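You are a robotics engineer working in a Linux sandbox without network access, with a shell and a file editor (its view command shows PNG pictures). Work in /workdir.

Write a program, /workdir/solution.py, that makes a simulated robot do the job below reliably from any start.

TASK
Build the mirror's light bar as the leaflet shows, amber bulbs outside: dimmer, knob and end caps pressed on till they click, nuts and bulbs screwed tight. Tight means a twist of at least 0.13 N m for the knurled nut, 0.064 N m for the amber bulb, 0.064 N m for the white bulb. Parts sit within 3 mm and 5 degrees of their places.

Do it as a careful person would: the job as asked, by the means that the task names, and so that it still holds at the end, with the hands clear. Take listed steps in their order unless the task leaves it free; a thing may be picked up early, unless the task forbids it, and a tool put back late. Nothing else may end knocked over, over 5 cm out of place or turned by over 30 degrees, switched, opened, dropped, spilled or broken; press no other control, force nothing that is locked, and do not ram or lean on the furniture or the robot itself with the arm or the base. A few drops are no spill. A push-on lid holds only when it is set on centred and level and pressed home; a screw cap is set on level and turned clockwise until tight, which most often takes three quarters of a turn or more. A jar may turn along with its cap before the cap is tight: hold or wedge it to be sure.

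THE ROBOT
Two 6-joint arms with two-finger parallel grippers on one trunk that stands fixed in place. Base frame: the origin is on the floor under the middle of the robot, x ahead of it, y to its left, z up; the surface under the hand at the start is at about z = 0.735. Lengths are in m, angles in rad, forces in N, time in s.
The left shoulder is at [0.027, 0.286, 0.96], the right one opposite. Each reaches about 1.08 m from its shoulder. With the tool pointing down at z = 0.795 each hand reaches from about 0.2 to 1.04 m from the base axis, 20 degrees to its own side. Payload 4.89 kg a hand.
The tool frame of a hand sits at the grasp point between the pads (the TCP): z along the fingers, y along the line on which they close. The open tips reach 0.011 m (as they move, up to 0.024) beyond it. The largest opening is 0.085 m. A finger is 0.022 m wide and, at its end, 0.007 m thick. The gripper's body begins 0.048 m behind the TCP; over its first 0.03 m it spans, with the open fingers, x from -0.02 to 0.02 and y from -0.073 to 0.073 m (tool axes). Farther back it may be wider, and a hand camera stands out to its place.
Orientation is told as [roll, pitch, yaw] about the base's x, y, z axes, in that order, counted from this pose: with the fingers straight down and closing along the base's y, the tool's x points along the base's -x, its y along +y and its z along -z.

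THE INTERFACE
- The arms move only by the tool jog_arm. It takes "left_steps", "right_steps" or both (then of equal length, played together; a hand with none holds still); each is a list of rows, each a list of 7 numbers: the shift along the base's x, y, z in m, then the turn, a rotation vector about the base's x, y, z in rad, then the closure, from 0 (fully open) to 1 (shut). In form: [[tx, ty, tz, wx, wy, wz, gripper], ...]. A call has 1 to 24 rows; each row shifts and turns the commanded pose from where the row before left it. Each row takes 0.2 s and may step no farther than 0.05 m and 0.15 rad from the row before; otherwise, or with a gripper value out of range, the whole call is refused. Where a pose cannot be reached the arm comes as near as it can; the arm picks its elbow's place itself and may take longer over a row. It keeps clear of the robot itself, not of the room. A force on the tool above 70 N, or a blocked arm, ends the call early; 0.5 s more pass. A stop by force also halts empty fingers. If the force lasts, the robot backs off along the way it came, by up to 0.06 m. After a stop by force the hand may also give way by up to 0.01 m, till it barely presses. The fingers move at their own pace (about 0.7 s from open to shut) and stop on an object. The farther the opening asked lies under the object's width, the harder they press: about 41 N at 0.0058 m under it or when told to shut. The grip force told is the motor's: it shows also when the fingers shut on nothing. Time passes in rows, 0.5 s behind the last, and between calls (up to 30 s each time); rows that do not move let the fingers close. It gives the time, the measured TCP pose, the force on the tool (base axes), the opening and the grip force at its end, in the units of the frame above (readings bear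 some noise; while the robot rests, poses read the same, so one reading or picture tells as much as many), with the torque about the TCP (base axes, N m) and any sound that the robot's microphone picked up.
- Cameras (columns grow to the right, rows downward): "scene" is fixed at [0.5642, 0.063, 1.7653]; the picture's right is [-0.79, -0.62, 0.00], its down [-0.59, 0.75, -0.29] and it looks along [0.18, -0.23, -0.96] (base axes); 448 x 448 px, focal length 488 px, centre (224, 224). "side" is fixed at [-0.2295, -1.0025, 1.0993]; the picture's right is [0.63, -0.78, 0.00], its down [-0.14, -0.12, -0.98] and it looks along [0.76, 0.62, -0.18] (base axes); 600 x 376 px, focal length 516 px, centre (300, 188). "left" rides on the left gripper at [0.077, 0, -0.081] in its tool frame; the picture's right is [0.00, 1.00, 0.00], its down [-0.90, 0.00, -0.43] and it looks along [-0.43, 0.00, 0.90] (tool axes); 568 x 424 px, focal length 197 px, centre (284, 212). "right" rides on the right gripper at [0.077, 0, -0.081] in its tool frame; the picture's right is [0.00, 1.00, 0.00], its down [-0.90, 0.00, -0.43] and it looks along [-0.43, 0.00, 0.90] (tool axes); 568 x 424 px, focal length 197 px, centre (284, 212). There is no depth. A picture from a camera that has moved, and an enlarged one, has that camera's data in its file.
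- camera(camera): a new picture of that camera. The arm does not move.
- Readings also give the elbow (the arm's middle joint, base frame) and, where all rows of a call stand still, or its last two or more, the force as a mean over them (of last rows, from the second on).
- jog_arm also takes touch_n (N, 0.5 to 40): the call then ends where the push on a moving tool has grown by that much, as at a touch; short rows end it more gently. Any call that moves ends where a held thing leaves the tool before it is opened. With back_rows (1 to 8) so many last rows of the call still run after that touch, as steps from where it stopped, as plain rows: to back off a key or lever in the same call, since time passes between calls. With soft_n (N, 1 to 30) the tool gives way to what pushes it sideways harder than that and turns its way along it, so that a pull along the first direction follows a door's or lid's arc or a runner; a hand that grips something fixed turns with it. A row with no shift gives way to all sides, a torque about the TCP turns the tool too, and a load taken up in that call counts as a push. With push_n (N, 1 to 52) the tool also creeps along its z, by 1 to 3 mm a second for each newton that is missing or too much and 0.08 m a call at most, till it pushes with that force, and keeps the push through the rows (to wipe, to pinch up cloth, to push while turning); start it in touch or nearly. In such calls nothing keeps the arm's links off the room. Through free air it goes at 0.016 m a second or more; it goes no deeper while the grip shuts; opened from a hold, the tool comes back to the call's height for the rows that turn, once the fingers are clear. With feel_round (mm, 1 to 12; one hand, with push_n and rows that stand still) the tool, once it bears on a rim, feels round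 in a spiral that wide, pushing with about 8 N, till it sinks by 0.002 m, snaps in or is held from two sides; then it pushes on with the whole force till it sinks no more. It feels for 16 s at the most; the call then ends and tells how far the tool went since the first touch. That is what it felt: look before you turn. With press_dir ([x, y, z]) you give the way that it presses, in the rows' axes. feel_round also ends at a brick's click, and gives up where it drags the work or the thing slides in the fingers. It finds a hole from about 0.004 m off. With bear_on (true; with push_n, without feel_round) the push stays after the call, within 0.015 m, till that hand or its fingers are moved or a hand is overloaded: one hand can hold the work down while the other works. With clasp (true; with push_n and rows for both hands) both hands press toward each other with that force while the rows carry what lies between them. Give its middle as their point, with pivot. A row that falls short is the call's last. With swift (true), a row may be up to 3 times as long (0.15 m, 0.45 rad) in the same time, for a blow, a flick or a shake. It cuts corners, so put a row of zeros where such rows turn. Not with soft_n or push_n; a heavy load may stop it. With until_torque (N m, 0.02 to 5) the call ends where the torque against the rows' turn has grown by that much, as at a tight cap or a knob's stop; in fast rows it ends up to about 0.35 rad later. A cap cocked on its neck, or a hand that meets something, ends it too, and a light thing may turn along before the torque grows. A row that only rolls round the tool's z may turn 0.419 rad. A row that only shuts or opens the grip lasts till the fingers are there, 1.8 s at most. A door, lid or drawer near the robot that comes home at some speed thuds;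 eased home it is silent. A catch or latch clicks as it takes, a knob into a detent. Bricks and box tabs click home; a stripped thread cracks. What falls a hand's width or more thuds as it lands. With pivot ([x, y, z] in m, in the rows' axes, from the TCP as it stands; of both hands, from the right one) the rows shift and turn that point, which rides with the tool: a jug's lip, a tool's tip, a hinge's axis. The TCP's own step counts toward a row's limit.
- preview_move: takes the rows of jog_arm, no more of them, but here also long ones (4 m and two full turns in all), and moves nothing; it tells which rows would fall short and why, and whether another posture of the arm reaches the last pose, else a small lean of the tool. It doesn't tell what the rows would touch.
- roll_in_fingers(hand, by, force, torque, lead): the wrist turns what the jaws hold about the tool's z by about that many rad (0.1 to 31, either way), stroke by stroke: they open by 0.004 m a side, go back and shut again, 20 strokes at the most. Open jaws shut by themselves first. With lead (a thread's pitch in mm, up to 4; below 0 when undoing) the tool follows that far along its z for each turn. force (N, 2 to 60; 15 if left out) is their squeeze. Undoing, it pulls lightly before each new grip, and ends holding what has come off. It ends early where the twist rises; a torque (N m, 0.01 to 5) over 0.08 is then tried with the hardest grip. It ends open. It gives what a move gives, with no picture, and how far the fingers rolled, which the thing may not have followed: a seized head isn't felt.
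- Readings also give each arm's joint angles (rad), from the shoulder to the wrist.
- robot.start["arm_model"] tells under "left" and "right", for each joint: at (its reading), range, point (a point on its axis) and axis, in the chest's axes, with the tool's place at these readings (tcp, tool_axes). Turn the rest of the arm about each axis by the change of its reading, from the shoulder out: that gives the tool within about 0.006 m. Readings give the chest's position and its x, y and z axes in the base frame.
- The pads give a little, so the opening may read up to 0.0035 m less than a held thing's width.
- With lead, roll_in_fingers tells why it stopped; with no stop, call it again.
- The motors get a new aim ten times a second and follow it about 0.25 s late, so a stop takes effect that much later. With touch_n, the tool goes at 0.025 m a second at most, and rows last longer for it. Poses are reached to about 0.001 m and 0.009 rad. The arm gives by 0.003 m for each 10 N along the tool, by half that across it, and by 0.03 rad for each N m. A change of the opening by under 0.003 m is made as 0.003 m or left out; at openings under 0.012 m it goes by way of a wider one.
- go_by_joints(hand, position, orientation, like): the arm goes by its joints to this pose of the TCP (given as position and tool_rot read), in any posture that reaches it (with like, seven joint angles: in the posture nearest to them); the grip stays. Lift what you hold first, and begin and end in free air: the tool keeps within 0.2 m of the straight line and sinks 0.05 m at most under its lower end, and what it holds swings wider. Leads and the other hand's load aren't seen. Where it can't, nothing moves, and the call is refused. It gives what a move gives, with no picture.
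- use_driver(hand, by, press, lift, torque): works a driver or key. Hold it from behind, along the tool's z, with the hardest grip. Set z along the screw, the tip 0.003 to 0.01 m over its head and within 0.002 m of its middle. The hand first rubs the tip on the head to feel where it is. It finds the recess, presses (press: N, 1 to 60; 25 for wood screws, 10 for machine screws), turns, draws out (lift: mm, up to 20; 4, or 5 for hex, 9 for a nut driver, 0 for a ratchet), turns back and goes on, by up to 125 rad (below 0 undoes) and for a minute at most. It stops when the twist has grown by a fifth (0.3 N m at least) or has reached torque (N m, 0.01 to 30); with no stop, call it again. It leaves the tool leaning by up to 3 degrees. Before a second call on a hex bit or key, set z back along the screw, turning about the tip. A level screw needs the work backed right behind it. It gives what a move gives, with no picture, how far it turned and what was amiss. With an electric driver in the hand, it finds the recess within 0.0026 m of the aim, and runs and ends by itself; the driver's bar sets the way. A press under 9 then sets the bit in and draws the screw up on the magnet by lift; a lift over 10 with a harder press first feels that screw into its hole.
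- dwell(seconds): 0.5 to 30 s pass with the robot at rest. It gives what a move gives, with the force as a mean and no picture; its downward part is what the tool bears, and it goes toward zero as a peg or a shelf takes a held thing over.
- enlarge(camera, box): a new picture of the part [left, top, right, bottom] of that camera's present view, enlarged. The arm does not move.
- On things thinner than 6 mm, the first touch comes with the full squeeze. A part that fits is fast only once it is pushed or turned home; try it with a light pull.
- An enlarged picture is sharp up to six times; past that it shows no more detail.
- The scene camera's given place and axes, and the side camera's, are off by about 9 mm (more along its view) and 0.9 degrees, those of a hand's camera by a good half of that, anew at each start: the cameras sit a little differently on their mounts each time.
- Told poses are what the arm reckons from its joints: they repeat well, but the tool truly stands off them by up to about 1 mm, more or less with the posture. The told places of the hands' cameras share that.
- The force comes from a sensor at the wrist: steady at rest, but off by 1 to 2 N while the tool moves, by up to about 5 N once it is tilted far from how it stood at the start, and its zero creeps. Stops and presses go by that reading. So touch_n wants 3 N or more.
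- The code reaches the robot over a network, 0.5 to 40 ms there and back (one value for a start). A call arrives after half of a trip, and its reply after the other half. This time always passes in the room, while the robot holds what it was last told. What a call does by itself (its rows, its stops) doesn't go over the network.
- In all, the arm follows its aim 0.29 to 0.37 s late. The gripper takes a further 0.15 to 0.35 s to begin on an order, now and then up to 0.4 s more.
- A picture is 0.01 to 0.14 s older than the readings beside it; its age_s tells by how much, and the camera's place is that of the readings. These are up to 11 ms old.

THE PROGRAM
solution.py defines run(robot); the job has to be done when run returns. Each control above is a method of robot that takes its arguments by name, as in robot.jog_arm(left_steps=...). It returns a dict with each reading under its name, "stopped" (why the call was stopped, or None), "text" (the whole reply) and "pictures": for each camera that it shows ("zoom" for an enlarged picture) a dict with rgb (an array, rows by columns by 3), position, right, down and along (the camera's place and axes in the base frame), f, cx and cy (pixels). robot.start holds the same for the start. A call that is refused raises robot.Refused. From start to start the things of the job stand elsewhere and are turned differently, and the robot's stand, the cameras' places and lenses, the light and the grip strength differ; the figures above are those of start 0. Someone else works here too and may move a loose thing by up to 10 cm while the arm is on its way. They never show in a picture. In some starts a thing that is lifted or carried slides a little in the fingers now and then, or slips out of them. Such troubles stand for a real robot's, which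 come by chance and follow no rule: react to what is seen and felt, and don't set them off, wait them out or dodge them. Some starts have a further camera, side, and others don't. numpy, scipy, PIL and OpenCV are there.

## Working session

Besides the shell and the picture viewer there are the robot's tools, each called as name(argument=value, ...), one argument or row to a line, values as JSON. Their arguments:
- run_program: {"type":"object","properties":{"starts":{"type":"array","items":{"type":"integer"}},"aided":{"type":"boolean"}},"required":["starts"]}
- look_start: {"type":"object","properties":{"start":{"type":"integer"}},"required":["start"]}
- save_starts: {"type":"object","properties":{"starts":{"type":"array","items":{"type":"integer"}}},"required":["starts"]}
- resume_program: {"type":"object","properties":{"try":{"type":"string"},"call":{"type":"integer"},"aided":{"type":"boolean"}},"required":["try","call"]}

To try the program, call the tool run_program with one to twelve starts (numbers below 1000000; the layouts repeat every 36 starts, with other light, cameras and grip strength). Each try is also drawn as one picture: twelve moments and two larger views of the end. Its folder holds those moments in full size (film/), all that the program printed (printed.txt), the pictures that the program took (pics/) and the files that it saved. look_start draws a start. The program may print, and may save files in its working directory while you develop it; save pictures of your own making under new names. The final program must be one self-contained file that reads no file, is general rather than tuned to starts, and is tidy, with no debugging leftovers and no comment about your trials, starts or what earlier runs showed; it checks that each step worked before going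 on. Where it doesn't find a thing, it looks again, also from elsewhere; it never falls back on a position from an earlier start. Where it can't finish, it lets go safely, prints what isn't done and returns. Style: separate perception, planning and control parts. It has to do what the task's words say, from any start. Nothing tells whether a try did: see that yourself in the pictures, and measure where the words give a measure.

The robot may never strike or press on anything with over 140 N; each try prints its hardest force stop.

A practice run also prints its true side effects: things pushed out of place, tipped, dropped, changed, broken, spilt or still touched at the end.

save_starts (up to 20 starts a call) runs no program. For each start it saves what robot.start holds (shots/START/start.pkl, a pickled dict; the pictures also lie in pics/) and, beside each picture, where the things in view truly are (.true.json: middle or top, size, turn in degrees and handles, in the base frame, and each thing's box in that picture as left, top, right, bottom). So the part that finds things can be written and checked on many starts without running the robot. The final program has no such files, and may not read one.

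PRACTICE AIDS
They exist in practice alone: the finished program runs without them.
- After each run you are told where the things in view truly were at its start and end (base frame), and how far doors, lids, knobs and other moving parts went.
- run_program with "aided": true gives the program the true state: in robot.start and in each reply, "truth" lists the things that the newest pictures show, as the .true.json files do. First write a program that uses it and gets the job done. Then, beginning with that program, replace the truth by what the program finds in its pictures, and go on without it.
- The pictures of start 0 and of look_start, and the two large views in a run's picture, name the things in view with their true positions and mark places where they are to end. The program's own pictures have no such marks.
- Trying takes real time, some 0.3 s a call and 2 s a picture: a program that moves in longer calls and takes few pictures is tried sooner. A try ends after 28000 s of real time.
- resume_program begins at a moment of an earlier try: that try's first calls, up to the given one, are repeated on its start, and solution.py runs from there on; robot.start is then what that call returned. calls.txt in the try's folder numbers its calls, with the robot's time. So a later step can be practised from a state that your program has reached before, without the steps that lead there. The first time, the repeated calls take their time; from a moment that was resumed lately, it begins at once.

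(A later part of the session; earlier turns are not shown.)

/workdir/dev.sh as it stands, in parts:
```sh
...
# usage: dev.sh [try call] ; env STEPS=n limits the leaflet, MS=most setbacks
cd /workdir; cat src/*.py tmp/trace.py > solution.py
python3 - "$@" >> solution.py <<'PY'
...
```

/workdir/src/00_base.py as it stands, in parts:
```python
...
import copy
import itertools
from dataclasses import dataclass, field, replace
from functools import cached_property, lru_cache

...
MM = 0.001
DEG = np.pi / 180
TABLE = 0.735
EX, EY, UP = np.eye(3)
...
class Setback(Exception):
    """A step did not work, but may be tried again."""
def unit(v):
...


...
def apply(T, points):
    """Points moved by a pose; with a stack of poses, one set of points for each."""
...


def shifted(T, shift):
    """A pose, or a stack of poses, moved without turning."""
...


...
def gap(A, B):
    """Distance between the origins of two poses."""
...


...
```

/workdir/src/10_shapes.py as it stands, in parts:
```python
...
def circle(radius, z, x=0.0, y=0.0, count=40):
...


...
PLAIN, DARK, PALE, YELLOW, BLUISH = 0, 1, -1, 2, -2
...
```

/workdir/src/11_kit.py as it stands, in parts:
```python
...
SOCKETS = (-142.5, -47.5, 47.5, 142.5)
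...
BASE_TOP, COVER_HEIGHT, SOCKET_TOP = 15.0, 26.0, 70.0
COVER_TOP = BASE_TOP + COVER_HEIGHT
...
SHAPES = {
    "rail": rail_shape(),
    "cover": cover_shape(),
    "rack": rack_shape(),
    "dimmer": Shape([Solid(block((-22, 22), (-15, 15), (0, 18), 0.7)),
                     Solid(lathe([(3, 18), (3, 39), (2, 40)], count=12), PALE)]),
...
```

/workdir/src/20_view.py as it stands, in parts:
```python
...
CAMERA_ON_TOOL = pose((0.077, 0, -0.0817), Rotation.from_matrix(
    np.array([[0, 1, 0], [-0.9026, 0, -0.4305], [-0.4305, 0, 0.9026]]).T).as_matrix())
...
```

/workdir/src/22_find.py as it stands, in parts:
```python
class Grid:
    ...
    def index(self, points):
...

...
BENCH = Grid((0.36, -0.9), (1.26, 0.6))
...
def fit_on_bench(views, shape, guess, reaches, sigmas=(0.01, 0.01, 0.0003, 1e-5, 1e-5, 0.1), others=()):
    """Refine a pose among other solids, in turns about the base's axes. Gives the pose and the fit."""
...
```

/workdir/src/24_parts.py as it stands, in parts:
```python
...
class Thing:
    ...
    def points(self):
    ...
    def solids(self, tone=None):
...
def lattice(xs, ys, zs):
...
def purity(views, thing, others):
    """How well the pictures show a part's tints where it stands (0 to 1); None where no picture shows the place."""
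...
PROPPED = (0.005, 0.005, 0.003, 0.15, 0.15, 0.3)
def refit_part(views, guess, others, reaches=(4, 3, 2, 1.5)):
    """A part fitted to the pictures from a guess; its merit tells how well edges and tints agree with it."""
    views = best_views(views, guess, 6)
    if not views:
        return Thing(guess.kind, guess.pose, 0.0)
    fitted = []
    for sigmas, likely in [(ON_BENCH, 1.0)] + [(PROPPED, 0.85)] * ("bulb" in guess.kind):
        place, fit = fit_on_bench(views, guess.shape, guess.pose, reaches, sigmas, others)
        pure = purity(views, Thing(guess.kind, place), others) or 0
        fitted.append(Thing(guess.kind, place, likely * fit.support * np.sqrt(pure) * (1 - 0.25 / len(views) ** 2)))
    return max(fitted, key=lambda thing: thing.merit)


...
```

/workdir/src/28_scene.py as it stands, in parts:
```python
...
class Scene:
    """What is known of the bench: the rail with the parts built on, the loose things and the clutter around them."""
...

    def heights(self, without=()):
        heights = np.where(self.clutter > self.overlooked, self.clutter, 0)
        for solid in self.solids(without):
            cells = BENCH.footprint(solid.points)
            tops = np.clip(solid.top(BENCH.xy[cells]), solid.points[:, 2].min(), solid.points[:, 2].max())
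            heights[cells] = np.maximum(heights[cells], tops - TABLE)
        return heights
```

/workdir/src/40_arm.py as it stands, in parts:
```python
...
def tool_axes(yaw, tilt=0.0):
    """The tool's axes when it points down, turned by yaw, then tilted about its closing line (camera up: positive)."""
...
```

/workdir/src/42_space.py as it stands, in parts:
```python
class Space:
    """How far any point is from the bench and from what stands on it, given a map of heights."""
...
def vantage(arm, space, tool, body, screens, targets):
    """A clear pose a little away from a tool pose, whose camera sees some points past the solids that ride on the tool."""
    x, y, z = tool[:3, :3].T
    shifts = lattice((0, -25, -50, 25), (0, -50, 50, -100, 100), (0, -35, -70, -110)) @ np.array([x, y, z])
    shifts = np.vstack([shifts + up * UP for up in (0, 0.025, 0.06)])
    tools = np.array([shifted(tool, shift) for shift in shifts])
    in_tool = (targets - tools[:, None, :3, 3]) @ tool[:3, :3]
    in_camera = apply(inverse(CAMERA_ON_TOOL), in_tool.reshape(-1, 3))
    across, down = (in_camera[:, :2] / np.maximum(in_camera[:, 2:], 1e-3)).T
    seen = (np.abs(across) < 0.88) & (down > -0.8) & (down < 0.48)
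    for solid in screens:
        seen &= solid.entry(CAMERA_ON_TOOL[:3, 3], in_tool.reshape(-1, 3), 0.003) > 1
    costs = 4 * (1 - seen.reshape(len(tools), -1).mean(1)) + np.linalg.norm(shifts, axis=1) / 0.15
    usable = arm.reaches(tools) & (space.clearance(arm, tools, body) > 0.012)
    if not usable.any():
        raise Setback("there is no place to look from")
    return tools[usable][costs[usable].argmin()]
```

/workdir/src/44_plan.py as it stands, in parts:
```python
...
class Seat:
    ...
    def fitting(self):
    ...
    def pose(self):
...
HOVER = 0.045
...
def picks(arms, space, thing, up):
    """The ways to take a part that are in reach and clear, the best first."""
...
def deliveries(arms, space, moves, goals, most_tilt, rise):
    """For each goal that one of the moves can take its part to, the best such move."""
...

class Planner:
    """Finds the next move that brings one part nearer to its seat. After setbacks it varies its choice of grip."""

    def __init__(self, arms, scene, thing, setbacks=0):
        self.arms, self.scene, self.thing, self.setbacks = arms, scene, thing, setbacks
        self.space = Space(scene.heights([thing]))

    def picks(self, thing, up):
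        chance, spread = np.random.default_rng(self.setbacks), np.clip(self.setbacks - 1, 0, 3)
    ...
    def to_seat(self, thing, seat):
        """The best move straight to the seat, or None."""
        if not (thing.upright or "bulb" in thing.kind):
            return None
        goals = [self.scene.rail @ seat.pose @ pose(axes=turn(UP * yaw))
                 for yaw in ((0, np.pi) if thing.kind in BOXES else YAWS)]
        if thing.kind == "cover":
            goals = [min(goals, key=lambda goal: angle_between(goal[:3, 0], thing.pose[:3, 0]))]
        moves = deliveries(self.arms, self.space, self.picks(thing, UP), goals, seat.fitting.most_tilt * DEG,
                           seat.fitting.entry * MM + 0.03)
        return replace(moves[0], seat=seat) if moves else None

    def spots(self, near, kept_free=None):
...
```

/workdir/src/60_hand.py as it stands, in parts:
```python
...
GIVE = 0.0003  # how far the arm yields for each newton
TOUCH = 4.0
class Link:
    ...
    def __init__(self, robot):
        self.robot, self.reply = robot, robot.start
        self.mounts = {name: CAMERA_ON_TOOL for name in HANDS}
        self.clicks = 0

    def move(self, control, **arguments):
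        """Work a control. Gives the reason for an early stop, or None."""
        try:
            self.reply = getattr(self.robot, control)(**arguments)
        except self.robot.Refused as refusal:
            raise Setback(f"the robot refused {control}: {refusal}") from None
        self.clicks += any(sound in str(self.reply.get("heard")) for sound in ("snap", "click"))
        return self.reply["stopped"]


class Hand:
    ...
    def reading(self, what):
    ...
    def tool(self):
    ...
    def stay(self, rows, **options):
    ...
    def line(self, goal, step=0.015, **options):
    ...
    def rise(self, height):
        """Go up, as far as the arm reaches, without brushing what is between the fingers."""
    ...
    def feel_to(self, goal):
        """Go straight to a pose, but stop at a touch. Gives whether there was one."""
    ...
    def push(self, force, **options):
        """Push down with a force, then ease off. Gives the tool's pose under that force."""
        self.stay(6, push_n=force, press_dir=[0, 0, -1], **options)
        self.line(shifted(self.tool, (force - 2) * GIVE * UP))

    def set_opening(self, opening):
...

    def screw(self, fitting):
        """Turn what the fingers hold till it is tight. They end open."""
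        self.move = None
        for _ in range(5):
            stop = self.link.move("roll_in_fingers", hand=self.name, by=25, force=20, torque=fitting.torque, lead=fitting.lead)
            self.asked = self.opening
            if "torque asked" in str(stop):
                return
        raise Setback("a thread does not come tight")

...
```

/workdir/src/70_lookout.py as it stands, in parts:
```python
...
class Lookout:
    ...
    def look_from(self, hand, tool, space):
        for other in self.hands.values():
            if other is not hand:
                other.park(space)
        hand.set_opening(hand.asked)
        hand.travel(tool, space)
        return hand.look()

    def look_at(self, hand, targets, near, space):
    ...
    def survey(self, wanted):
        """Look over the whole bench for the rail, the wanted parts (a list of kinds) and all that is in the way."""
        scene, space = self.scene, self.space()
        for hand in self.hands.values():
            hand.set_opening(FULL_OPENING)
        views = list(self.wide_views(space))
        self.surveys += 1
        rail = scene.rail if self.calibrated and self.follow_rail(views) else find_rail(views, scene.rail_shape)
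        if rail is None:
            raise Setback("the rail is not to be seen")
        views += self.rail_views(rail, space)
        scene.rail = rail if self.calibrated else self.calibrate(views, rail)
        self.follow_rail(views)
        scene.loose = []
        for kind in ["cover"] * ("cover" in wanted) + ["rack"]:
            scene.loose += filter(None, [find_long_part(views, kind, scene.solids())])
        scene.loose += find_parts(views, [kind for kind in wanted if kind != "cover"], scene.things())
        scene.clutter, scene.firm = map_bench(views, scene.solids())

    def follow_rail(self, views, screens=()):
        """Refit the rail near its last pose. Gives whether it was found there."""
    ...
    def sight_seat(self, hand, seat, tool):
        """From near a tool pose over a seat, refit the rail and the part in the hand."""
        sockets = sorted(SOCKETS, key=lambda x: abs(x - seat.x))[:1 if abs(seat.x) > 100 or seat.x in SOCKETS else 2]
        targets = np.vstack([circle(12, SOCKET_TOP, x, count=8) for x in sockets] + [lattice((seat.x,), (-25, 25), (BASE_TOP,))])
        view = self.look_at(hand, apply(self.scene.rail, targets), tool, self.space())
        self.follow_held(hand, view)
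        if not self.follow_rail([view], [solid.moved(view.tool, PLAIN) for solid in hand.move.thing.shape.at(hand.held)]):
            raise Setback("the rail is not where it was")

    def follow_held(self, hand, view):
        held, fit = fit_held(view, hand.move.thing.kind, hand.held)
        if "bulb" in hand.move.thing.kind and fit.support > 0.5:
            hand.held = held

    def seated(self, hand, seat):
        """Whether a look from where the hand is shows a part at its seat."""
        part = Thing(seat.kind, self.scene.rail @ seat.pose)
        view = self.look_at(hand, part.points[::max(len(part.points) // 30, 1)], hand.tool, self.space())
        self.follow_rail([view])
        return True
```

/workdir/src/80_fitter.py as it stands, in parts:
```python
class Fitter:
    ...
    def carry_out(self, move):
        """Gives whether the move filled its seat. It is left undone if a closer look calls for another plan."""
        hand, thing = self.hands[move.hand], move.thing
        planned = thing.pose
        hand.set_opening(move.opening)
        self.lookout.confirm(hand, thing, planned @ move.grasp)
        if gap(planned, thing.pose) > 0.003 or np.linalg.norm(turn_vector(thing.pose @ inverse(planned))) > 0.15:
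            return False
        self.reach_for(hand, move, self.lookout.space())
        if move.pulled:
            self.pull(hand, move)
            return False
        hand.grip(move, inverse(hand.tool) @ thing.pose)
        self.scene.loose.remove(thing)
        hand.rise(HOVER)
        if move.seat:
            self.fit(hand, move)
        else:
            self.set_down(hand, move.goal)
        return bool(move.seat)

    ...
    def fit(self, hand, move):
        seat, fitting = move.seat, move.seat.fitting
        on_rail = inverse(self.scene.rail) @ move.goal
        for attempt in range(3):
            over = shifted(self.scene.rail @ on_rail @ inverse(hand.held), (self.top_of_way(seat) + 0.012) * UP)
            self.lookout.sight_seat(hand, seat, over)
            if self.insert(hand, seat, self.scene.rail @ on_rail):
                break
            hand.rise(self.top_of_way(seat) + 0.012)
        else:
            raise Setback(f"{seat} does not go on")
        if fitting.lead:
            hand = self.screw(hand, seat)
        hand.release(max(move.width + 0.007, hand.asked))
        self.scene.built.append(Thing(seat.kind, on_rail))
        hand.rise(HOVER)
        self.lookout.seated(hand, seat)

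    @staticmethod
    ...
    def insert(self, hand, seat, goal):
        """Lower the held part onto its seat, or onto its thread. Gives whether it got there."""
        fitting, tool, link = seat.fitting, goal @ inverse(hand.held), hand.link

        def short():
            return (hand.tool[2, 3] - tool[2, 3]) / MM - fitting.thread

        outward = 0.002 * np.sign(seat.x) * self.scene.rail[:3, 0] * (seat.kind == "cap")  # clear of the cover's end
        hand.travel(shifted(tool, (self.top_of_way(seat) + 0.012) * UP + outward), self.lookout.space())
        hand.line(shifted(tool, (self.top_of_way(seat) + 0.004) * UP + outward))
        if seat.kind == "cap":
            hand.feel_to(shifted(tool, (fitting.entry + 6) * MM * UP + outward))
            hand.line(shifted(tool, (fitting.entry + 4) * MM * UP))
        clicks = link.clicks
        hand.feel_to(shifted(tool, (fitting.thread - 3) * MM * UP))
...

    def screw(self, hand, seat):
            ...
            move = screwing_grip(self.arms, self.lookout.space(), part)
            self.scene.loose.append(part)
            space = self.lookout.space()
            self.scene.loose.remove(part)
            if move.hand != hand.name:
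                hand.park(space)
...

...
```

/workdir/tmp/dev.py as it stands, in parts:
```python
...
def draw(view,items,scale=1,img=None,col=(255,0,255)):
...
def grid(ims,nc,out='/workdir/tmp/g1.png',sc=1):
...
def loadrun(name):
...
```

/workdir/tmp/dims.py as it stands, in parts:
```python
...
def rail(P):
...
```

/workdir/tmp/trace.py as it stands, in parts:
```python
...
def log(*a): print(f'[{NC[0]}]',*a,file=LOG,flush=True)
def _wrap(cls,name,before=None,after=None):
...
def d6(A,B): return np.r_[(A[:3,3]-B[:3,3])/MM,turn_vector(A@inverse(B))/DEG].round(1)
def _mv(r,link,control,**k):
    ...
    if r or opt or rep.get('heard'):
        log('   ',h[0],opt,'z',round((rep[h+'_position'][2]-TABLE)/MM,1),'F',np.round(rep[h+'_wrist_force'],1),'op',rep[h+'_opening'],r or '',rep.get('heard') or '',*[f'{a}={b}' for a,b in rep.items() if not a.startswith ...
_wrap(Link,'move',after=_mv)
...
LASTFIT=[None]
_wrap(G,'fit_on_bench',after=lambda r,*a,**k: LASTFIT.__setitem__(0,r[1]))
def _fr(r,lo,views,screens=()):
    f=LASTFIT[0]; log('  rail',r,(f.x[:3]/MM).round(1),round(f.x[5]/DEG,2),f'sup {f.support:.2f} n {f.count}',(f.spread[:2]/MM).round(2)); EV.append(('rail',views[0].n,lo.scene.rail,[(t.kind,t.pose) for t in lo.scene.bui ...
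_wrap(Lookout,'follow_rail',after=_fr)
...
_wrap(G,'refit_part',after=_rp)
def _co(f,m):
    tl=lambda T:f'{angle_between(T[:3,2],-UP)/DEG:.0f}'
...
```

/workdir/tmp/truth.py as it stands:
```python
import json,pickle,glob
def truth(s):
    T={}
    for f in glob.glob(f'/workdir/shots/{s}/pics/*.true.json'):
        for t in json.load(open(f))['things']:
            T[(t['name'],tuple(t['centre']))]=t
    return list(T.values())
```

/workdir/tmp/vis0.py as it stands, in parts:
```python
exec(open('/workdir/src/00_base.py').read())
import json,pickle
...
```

View /workdir/tmp/g1.png

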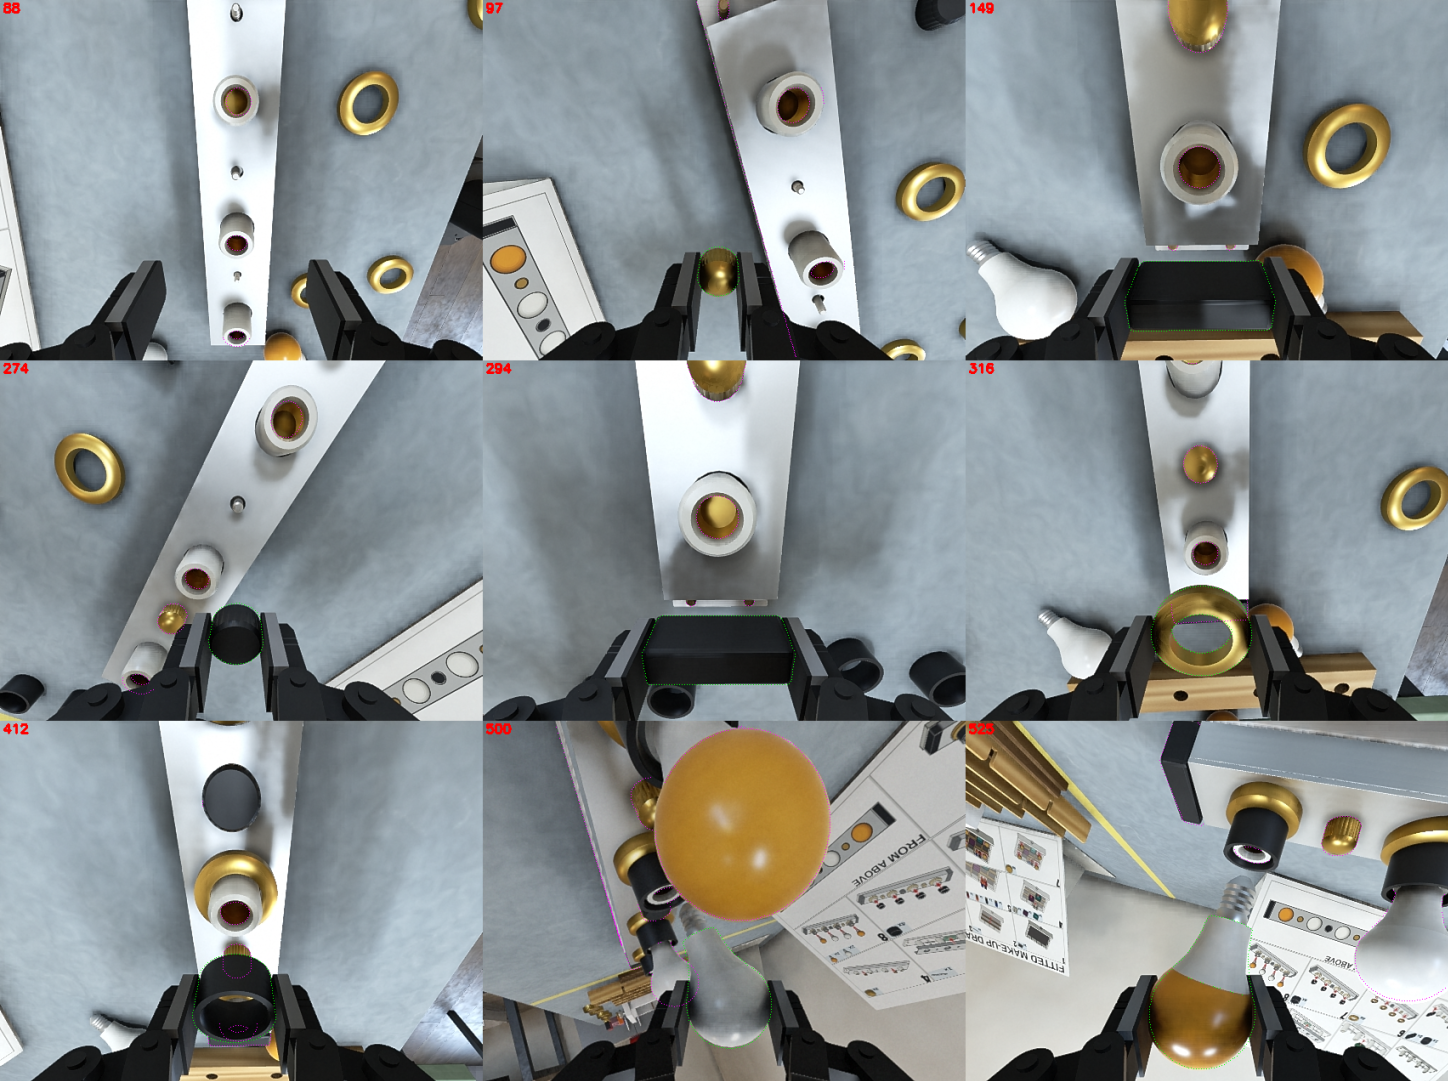

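```bash
cd /workdir && cat > tmp/s3.py <<'EOF'
exec(open('/workdir/tmp/dev.py').read())
D,view=loadrun(sys.argv[1]); ims=[]; seen=set()
for e in D['ev']:
    if e[0]=='rail' and e[3] and len(e[3]) not in seen:
        seen.add(len(e[3])); v=view(e[1]); sc=Scene(); sc.rail=e[2]; sc.built=[Thing(*a) for a in e[3][:-1]]
        th=Thing(e[3][-1][0],e[2]@e[3][-1][1]); ot=sc.solids(); o=f'{v.n} {th.kind}'
        for dz in (0,0.008):
            t=Thing(th.kind,shifted(th.pose,dz*UP))
            p,fit=fit_on_bench([v],t.shape,t.pose,(2,1.5,1.2),(0.001,0.001,0.001,0.01,0.01,0.01),ot)
            pu=purity([v],t,ot); o+=f' | sup {fit.support:.2f} n {fit.count} {(fit.x[:3]/MM).round(1)} pure {pu if pu is None else round(pu,2)}'
        print(o); im=draw(v,[(th.shape,th.pose)],col=(0,255,0)); ims.append(im)
grid(ims[:20],5,sc=0.5)
EOF
python3 tmp/s3.py 021_start0
```

```text
72 dimmer | sup 0.80 n 63 [ 0.5  0.4 -0.1] pure 0.79 | sup 0.42 n 37 [-0.6 -0.2 -0. ] pure 0.79
88 cover | sup 0.90 n 55 [ 0.5 -0.2 -0.1] pure 0.91 | sup 0.28 n 18 [ 0.4 -0.5 -0. ] pure 0.92
106 nut | sup 1.00 n 41 [-0.   0.1 -0.2] pure 0.95 | sup 0.30 n 13 [-0.  -0.2  0.1] pure 0.87
125 nut | sup 1.00 n 40 [-0.  -0.2 -0.1] pure 1.0 | sup 0.30 n 13 [ 0.  -0.1  0. ] pure 0.99
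251 cap | sup 0.76 n 48 [-0.   0.1  0.1] pure 0.84 | sup 0.00 n 0 [0. 0. 0.] pure 0.76
283 knob | sup 1.00 n 25 [ 0.3  0.3 -0.1] pure 1.0 | sup 0.00 n 0 [0. 0. 0.] pure 0.95
307 cap | sup 0.80 n 48 [ 0.1  0.1 -0.3] pure 1.0 | sup 0.18 n 12 [-0.  -0.1  0.1] pure 1.0
323 rosette | sup 0.78 n 74 [ 0.7 -0.2  0.1] pure None | sup 0.33 n 39 [ 0.4 -0.5 -0.5] pure None
339 rosette | sup 0.89 n 85 [ 0.7 -0.3  0.5] pure None | sup 0.45 n 53 [ 0.3  1.  -0.6] pure None
355 rosette | sup 0.83 n 82 [0.1 0.6 0.2] pure None | sup 0.37 n 44 [-0.3 -0.  -0.1] pure None
371 rosette | sup 0.95 n 93 [-0.1 -0.9  0.4] pure None | sup 0.28 n 33 [ 0.3 -0.4  0. ] pure None
387 sleeve | sup 0.88 n 69 [ 0.6 -0.4  0.5] pure 0.85 | sup 0.15 n 12 [-0.2  0.  -0.1] pure 0.95
403 sleeve | sup 0.87 n 66 [ 0.7 -0.4  0. ] pure 0.99 | sup 0.21 n 17 [-0.6  1.  -0.4] pure 0.98
419 sleeve | sup 0.83 n 62 [-0.2  0.8  0.4] pure 0.96 | sup 0.25 n 20 [-0.1  0.  -0.1] pure 0.88
435 sleeve | sup 0.79 n 62 [-0.2 -0.6  0.4] pure 1.0 | sup 0.35 n 28 [-0.4  1.4 -0.6] pure 1.0
462 amber bulb | sup 1.00 n 68 [-0.1 -0.4  0.6] pure 0.37 | sup 0.19 n 14 [-0.1 -0.5 -0.1] pure 0.38
488 white bulb | sup 0.77 n 48 [0.9 0.2 1. ] pure 0.92 | sup 0.22 n 15 [-0.   0.3 -0. ] pure 0.66
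516 white bulb | sup 0.82 n 51 [0.4 0.3 0.7] pure 0.91 | sup 0.16 n 11 [-0.3  0.4 -0. ] pure 0.66
539 amber bulb | sup 1.00 n 69 [-0.3 -0.2  0.6] pure 0.37 | sup 0.13 n 10 [-0.4  0.2 -0.1] pure 0.33
```

View /workdir/tmp/g1.png

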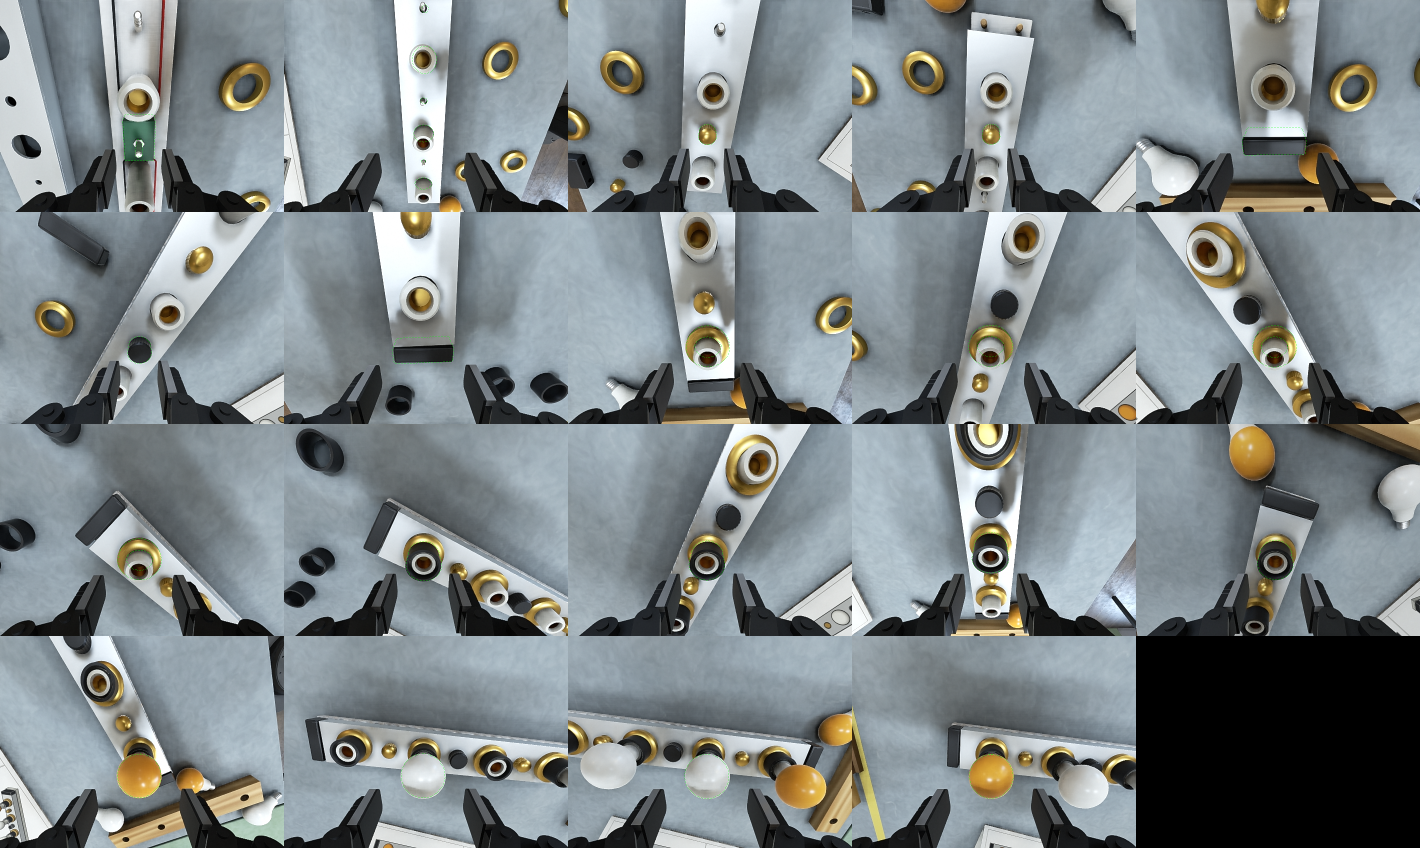

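```bash
cd /workdir && python3 - <<'EOF'
def sub(p,*pairs):
    s=open(p).read()
    for a,b in pairs:
        assert a in s,(p,a)
        s=s.replace(a,b)
    open(p,'w').write(s)
sub('src/24_parts.py',('''[(PROPPED, 0.85)] * ("bulb" in guess.kind):''','''[(PROPPED, 0.85)] * ("bulb" in guess.kind and len(views) > 1):'''))
s=open('src/24_parts.py').read()
s+='''

def find_on_axis(views, kind, place, top, others):
    """A part that stands at a place, or up to `top` above it; its merit is the share of its outline that shows there."""
    fitted = []
    for height in np.arange(0, top + 0.002, 0.004):
        found, fit = fit_on_bench(views, SHAPES[kind], shifted(place, height * UP), (2.5, 1.5, 1.2),
                                  (0.001, 0.001, 0.001, 0.02, 0.02, 0.01), others)
        fitted.append(Thing(kind, found, fit.support * (fit.count > 15) - 3 * height))
    return max(fitted, key=lambda thing: thing.merit)
'''
open('src/24_parts.py','w').write(s)
sub('src/42_space.py',('''    costs = 4 * (1 - seen.reshape(len(tools), -1).mean(1)) + np.linalg.norm(shifts, axis=1) / 0.15
''','''    sight = unit(apply(tools, CAMERA_ON_TOOL[None, :3, 3]) - targets)
    along = targets + np.array([0.006, 0.012, 0.02, 0.03, 0.045, 0.065, 0.09])[:, None, None, None] * sight
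    open_above = np.all(along[..., 2] > TABLE + space.heights[BENCH.index(along)], 0)
    seen = seen.reshape(len(tools), -1)
    costs = np.linalg.norm(shifts, axis=1) / 0.15 - 3 * seen.mean(1) - 2 * (seen & open_above).mean(1)
'''),("lattice((0, -25, -50, 25),","lattice((0, -25, -50, -75, 25),"))
sub('src/44_plan.py',('''        moves = deliveries(self.arms, self.space, self.picks(thing, UP), goals, seat.fitting.most_tilt * DEG,
                           seat.fitting.entry * MM + 0.03)
        return replace(moves[0], seat=seat) if moves else None
''','''        moves = self.picks(thing, UP)
        groups = [(moves, goals)]
        if thing.kind == "cap":  # the fingers are wider than a cap, and must not stand out toward the cover
            groups = [([move for move in moves if (goal @ move.grasp - goal)[:3, 3] @ outward(self.scene.rail, seat) > 0.003],
                       [goal]) for goal in goals]
        found = [replace(move, seat=seat) for group in groups for move in deliveries(
            self.arms, self.space, *group, seat.fitting.most_tilt * DEG, seat.fitting.entry * MM + 0.03)]
        return min(found, key=lambda move: move.cost, default=None)
'''),('''class Planner:''','''def outward(rail, seat):
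    """The direction from the rail's middle toward a seat."""
    return np.sign(seat.x) * rail[:3, 0]


class Planner:'''))
sub('src/60_hand.py',('self.clicks = 0','self.clicked = False'),
('''        self.clicks += any(sound in str(self.reply.get("heard")) for sound in ("snap", "click"))
''','''        for sound in re.findall("snap|click|pop", str(self.reply.get("heard"))):
            self.clicked = sound != "pop"
'''),
('''        """Push down with a force, then ease off. Gives the tool's pose under that force."""
        self.stay(6, push_n=force, press_dir=[0, 0, -1], **options)
        self.line(shifted(self.tool, (force - 2) * GIVE * UP))
''','''        """Push down till a force is reached, then ease off."""
        for _ in range(3):
            self.stay(8, push_n=force, press_dir=[0, 0, -1], **options)
            if options or self.reading("wrist_force")[2] > 0.88 * force:
                break
        for _ in range(3):
            if (left := self.reading("wrist_force")[2]) > TOUCH:
                self.line(shifted(self.tool, left * GIVE * UP))
'''))
sub('src/00_base.py',('import itertools\n','import itertools\nimport re\n'))
s=open('src/70_lookout.py').read()
s=s.replace("        hand.set_opening(hand.asked)\n","")
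s=s.replace('''        sockets = sorted(SOCKETS, key=lambda x: abs(x - seat.x))[:1 if abs(seat.x) > 100 or seat.x in SOCKETS else 2]
        targets = np.vstack([circle(12, SOCKET_TOP, x, count=8) for x in sockets] + [lattice((seat.x,), (-25, 25), (BASE_TOP,))])
''','''        targets = np.vstack([circle(12, SOCKET_TOP + 4, x, count=6) for x in SOCKETS if abs(x - seat.x) < 60])
        if seat.kind == "cap":
            targets = np.vstack([targets, lattice((seat.x,), (-28, -17, 17, 28), (BASE_TOP + 2, COVER_TOP))])
''')
s=s.replace('''        if "bulb" in hand.move.thing.kind and fit.support > 0.5:''','''        if "bulb" in hand.move.thing.kind and fit.support > 0.5 or fit.support > 0.5 and gap(held, hand.held) > 0.002:''')
i=s.index("    def seated(")
s=s[:i]+'''    def check_seat(self, hand, seat, on_rail):
        """Look whether a part sits at its seat, if need be from several sides, and enter it as built."""
        scene, views = self.scene, []
        part = Thing(seat.kind, scene.rail @ on_rail)
        space = Space(scene.heights(added=[part]))
        for near in (hand.tool, *(pose(hand.tool[:3, 3], tool_axes(yaw)) for yaw in (0, 1.5, -1.5))):
            views.append(self.look_at(hand, part.points[::max(len(part.points) // 30, 1)], near, space))
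            self.follow_rail(views, part.solids(PLAIN))
            seen = find_on_axis(views, seat.kind, scene.rail @ on_rail, seat.fitting.entry * MM, scene.solids())
            if seen.merit > 0.55 and gap(seen.pose, scene.rail @ on_rail) < 0.003:
                scene.built.append(Thing(seat.kind, on_rail))
                return
        raise Setback(f"{seat} is not seen in its place")
'''
s=s.replace('''        scene.clutter, scene.firm =''','''        scene.clutter, scene.firm =''')
open('src/70_lookout.py','w').write(s)
sub('src/28_scene.py',("    def heights(self, without=()):","    def heights(self, without=(), added=()):"),("        for solid in self.solids(without):\n","        for solid in self.solids(without) + [solid for thing in added for solid in thing.solids()]:\n"))
s=open('src/80_fitter.py').read()
s=s.replace('''        self.scene.built.append(Thing(seat.kind, on_rail))
        hand.rise(HOVER)
        self.lookout.seated(hand, seat)
''','''        hand.rise(HOVER)
        self.lookout.check_seat(hand, seat, on_rail)
''')
s=s.replace("outward = 0.002 * np.sign(seat.x) * self.scene.rail[:3, 0] * (seat.kind == \"cap\")","aside = 0.002 * outward(self.scene.rail, seat) * (seat.kind == \"cap\")").replace("+ outward)","+ aside)")
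i=s.index("        clicks = link.clicks"); j=s.index("    def screw(")
s=s[:i]+'''        link.clicked = False
        hand.feel_to(shifted(tool, (fitting.thread - 3) * MM * UP))
        force = 26 if fitting.clicks else 8
        if fitting.clicks or short() > 3:
            hand.push(force)
        if short() > 3 and not link.clicked:
            hand.push(force, feel_round=3 if fitting.clicks else 5)
            hand.push(force)
        if fitting.clicks and not link.clicked and short() < fitting.entry - 1:
            hand.push(44)
        return link.clicked or short() < (1.5 if fitting.clicks else 3)

'''+s[j:]
s=s.replace('''            self.scene.loose.append(part)
            space = self.lookout.space()
            self.scene.loose.remove(part)
''','''            space = Space(self.scene.heights(added=[part]))
''')
open('src/80_fitter.py','w').write(s)
s=open('tmp/trace.py').read()
s=s.replace("r or '',rep.get('heard') or ''","rep.get('heard') or '',(r or '').replace('the force on the tool changed by as much as was asked','TOUCH').split('): ')[-1].split(';')[0]")
s=s.replace("def _co(f,m):","_wrap(G,'find_on_axis',after=lambda r,views,kind,place,*a: log('  seated?',d6(r.pose,place),f'{r.merit:.2f}'))\ndef _co(f,m):")
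s=s.replace("def _fr(r,lo,views,screens=()):\n    f=LASTFIT[0];","def _fr(r,lo,views,screens=()):\n    f=LASTFIT[0];").replace("views[0].n,lo.scene.rail","views[-1].n,lo.scene.rail")
open('tmp/trace.py','w').write(s)
EOF
cat > tmp/lg.sh <<'EOF'
#!/bin/bash
# lg.sh run [from] [to]
sed -e "s/{'touch_n': 4.0}/t/" -e "s/{'by'.*}/roll/" -e 's/  */ /g' -e 's/-0\. /0 /g' -e 's/\[ /[/g' /workdir/runs/$1/log.txt | awk -F'[][]' -v a=${2:-0} -v b=${3:-99999} '$2>=a && $2<=b' | cut -c1-190
EOF
cat > tmp/sum.sh <<'EOF'
#!/bin/bash
# anomalies only
for d in /workdir/runs/$1_start*; do n=$(basename $d); echo "== $n"; /workdir/tmp/lg.sh $n | grep -E "SETBACK|SURVEY|END|inserted False|feel_round|pop|thud|crack|rail False|push_n': (44|8)|{} " | cut -c1-${2:-130}; done
EOF
chmod +x tmp/*.sh; MS=2 ./dev.sh
```

```text
2129 solution.py
```

run_program(
  starts=[1,2,3,4],
)

```text
start 1: the program ran to its end; ended at 2023 s after 659 calls; force stops 0; side effects: none; picture: runs/022_start1/film.png
truly, at the start (base frame, m): lamp rail middle [0.805, -0.16, 0.77], turned -90.0 degrees; steel cover middle [0.9, -0.252, 0.748], turned 88.0 degrees; brass rosette middle [0.731, 0.051, 0.74], turned -100.0 degrees; lamp sleeve middle [0.62, -0.548, 0.746], turned 131.0 degrees; brass rosette middle [0.602, 0.036, 0.74], turned -55.0 degrees; lamp sleeve middle [0.999, -0.471, 0.746], turned 159.0 degrees; brass rosette middle [0.728, -0.112, 0.74], turned -154.0 degrees; lamp sleeve middle [0.642, -0.415, 0.746], turned 78.0 degrees; brass rosette middle [0.639, -0.181, 0.74], turned 140.0 degrees; lamp sleeve middle [0.719, -0.285, 0.746], turned -61.0 degrees; dimmer module middle [0.734, -0.026, 0.75], turned 76.0 degrees; knurled nut middle [0.7, -0.19, 0.743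], turned 116.0 degrees; end cap middle [1.036, 0.102, 0.743], turned -170.0 degrees; knurled nut middle [0.702, -0.419, 0.743], turned -114.0 degrees; end cap middle [0.708, -0.493, 0.743], turned -67.0 degrees; dimmer knob middle [0.783, -0.425, 0.743], turned -163.0 degrees
truly, at the end (base frame, m): lamp rail middle [0.806, -0.16, 0.77], turned -90.0 degrees; steel cover middle [0.807, -0.159, 0.763], turned 89.0 degrees; brass rosette middle [0.807, -0.018, 0.781], turned -80.0 degrees; lamp sleeve middle [0.805, -0.303, 0.797], turned 176.0 degrees; brass rosette middle [0.806, -0.112, 0.781], turned -119.0 degrees; lamp sleeve middle [0.806, -0.207, 0.797], turned 158.0 degrees; brass rosette middle [0.806, -0.207, 0.781], turned -88.0 degrees; lamp sleeve middle [0.806, -0.112, 0.797], turned 18.0 degrees; brass rosette middle [0.805, -0.302, 0.781], turned 80.0 degrees; lamp sleeve middle [0.807, -0.018, 0.797], turned -119.0 degrees; dimmer module middle [0.807, -0.16, 0.77], turned 90.0 degrees; knurled nut middle [0.807, -0.065, 0.784], turned -179.0 degrees; end cap middle [0.807, 0.038, 0.764], turned 89.0 degrees; knurled nut middle [0.806, -0.255, 0.784], turned -44.0 degrees; end cap middle [0.805, -0.357, 0.764], turned 90.0 degrees; dimmer knob middle [0.807, -0.16, 0.787], turned -76.0 degrees
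Setback: the dimmer is not where it was.
Setback: the rail is not where it was.
Setback: the rosette is not where it was.
The light bar is built.

start 2: the program ran to its end; ended at 1264 s after 451 calls; force stops 0; side effects: none; picture: runs/022_start2/film.png
truly, at the start (base frame, m): lamp rail middle [0.766, -0.17, 0.77], turned -86.0 degrees; steel cover middle [0.895, -0.151, 0.748], turned -92.0 degrees; brass rosette middle [0.616, 0.064, 0.74], turned -92.0 degrees; lamp sleeve middle [0.589, -0.174, 0.746], turned -135.0 degrees; brass rosette middle [0.632, -0.017, 0.74], turned -95.0 degrees; lamp sleeve middle [0.682, -0.289, 0.746], turned -50.0 degrees; brass rosette middle [0.655, -0.113, 0.74], turned 85.0 degrees; lamp sleeve middle [0.809, -0.469, 0.746], turned 155.0 degrees; brass rosette middle [0.584, -0.099, 0.74], turned -3.0 degrees; lamp sleeve middle [1.015, -0.424, 0.746], turned -17.0 degrees; dimmer module middle [0.67, -0.446, 0.75], turned -176.0 degrees; knurled nut middle [0.689, -0.187, 0.743], turned 14.0 degrees; end cap middle [0.871, 0.077, 0.749], turned -87.0 degrees; knurled nut middle [0.615, -0.341, 0.743], turned 169.0 degrees; end cap middle [0.864, -0.388, 0.743], turned -177.0 degrees; dimmer knob middle [0.639, -0.386, 0.743], turned -81.0 degrees
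truly, at the end (base frame, m): lamp rail middle [0.77, -0.168, 0.77], turned -87.0 degrees; steel cover middle [0.77, -0.168, 0.763], turned -87.0 degrees; brass rosette middle [0.753, 0.006, 0.796], turned -12.0 degrees; lamp sleeve middle [0.589, -0.174, 0.746], turned -135.0 degrees; brass rosette middle [0.767, -0.12, 0.781], turned -18.0 degrees; lamp sleeve middle [0.682, -0.289, 0.746], turned -50.0 degrees; brass rosette middle [0.778, -0.31, 0.781], turned -168.0 degrees; lamp sleeve middle [0.809, -0.469, 0.746], turned 155.0 degrees; brass rosette middle [0.772, -0.215, 0.781], turned 135.0 degrees; lamp sleeve middle [1.015, -0.424, 0.746], turned -17.0 degrees; dimmer module middle [0.77, -0.168, 0.77], turned -87.0 degrees; knurled nut middle [0.765, -0.073, 0.784], turned -52.0 degrees; end cap middle [0.759, 0.03, 0.764], turned -87.0 degrees; knurled nut middle [0.775, -0.262, 0.784], turned -120.0 degrees; end cap middle [0.781, -0.365, 0.764], turned 92.0 degrees; dimmer knob middle [0.77, -0.168, 0.787], turned 17.0 degrees
Setback: the rail is not where it was.
Setback: the rosette is not between the fingers.
Setback: the rosette is not between the fingers.
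Setback: no way is found to bring the rosette at +142 mm.
Not done: the rosette at +142 mm, the sleeve at -142 mm, the sleeve at -48 mm, the sleeve at +48 mm, the sleeve at +142 mm, the amber bulb at -142 mm, the white bulb at -48 mm, the white bulb at +48 mm, the amber bulb at +142 mm.

start 3: the program ran to its end; ended at 939 s after 322 calls; force stops 0; side effects: none; picture: runs/022_start3/film.png
truly, at the start (base frame, m): lamp rail middle [0.734, -0.289, 0.77], turned -89.0 degrees; steel cover middle [0.818, -0.294, 0.748], turned -91.0 degrees; brass rosette middle [0.55, -0.087, 0.74], turned -107.0 degrees; lamp sleeve middle [0.554, -0.522, 0.746], turned -117.0 degrees; brass rosette middle [0.639, -0.035, 0.74], turned 61.0 degrees; lamp sleeve middle [0.651, -0.535, 0.746], turned 72.0 degrees; brass rosette middle [0.529, -0.217, 0.74], turned 9.0 degrees; lamp sleeve middle [0.928, -0.601, 0.746], turned -39.0 degrees; brass rosette middle [0.6, -0.438, 0.74], turned -99.0 degrees; lamp sleeve middle [0.889, -0.297, 0.746], turned -114.0 degrees; dimmer module middle [0.652, -0.354, 0.75], turned 112.0 degrees; knurled nut middle [0.81, -0.538, 0.743], turned 46.0 degrees; end cap middle [0.816, -0.042, 0.749], turned -65.0 degrees; knurled nut middle [0.668, -0.176, 0.743], turned 163.0 degrees; end cap middle [0.727, -0.568, 0.743], turned 175.0 degrees; dimmer knob middle [0.58, -0.28, 0.743], turned -152.0 degrees
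truly, at the end (base frame, m): lamp rail middle [0.731, -0.29, 0.77], turned -89.0 degrees; steel cover middle [0.731, -0.289, 0.763], turned -89.0 degrees; brass rosette middle [0.55, -0.087, 0.74], turned -107.0 degrees; lamp sleeve middle [0.554, -0.522, 0.746], turned -117.0 degrees; brass rosette middle [0.639, -0.035, 0.74], turned 61.0 degrees; lamp sleeve middle [0.651, -0.535, 0.746], turned 72.0 degrees; brass rosette middle [0.529, -0.217, 0.74], turned 9.0 degrees; lamp sleeve middle [0.928, -0.601, 0.746], turned -39.0 degrees; brass rosette middle [0.6, -0.438, 0.74], turned -99.0 degrees; lamp sleeve middle [0.889, -0.297, 0.746], turned -114.0 degrees; dimmer module middle [0.732, -0.29, 0.77], turned -89.0 degrees; knurled nut middle [0.733, -0.385, 0.784], turned -59.0 degrees; end cap middle [0.728, -0.092, 0.764], turned 91.0 degrees; knurled nut middle [0.73, -0.195, 0.784], turned 66.0 degrees; end cap middle [0.845, -0.439, 0.749], turned -90.0 degrees; dimmer knob middle [0.732, -0.29, 0.787], turned -26.0 degrees
Setback: the rail is not where it was.
Setback: the rail is not where it was.
Setback: the rail is not where it was.
Not done: the cap at -198 mm, the rosette at -142 mm, the rosette at -48 mm, the rosette at +48 mm, the rosette at +142 mm, the sleeve at -142 mm, the sleeve at -48 mm, the sleeve at +48 mm, the sleeve at +142 mm, the amber bulb at -142 mm, the white bulb at -48 mm, the white bulb at +48 mm, the amber bulb at +142 mm.

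start 4: the program ran to its end; ended at 1493 s after 577 calls; force stops 0; side effects: none; picture: runs/022_start4/film.png
truly, at the start (base frame, m): lamp rail middle [0.705, -0.21, 0.77], turned -90.0 degrees; steel cover middle [0.819, -0.21, 0.748], turned -91.0 degrees; brass rosette middle [0.561, 0.017, 0.74], turned -69.0 degrees; lamp sleeve middle [0.637, -0.217, 0.746], turned 86.0 degrees; brass rosette middle [0.493, -0.1, 0.74], turned -59.0 degrees; lamp sleeve middle [0.539, -0.535, 0.746], turned 116.0 degrees; brass rosette middle [0.564, -0.186, 0.74], turned -37.0 degrees; lamp sleeve middle [0.646, -0.536, 0.746], turned 152.0 degrees; brass rosette middle [0.531, -0.275, 0.74], turned 15.0 degrees; lamp sleeve middle [0.695, -0.466, 0.746], turned -82.0 degrees; dimmer module middle [0.852, -0.482, 0.75], turned -26.0 degrees; knurled nut middle [0.552, -0.593, 0.743], turned 105.0 degrees; end cap middle [0.807, 0.01, 0.749], turned -82.0 degrees; knurled nut middle [0.606, -0.386, 0.743], turned -114.0 degrees; end cap middle [0.934, -0.514, 0.743], turned -36.0 degrees; dimmer knob middle [0.571, -0.334, 0.743], turned 10.0 degrees
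truly, at the end (base frame, m): lamp rail middle [0.705, -0.209, 0.77], turned -91.0 degrees; steel cover middle [0.705, -0.209, 0.763], turned -90.0 degrees; brass rosette middle [0.706, -0.067, 0.781], turned 33.0 degrees; lamp sleeve middle [0.707, -0.066, 0.797], turned 97.0 degrees; brass rosette middle [0.706, -0.162, 0.781], turned -117.0 degrees; lamp sleeve middle [0.705, -0.256, 0.797], turned 56.0 degrees; brass rosette middle [0.704, -0.256, 0.781], turned -141.0 degrees; lamp sleeve middle [0.703, -0.351, 0.797], turned -138.0 degrees; brass rosette middle [0.703, -0.351, 0.781], turned -108.0 degrees; lamp sleeve middle [0.705, -0.161, 0.797], turned 81.0 degrees; dimmer module middle [0.705, -0.209, 0.77], turned -91.0 degrees; knurled nut middle [0.704, -0.304, 0.784], turned 163.0 degrees; end cap middle [0.707, -0.011, 0.764], turned -90.0 degrees; knurled nut middle [0.706, -0.114, 0.784], turned 6.0 degrees; end cap middle [0.702, -0.406, 0.764], turned -92.0 degrees; dimmer knob middle [0.704, -0.209, 0.787], turned 88.0 degrees
Setback: the rail is not where it was.
Setback: the rail is not where it was.
Setback: the rail is not where it was.
Setback: the white bulb at -48 mm is not seen in its place.
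Not done: the amber bulb at -142 mm, the white bulb at -48 mm, the white bulb at +48 mm, the amber bulb at +142 mm.
```

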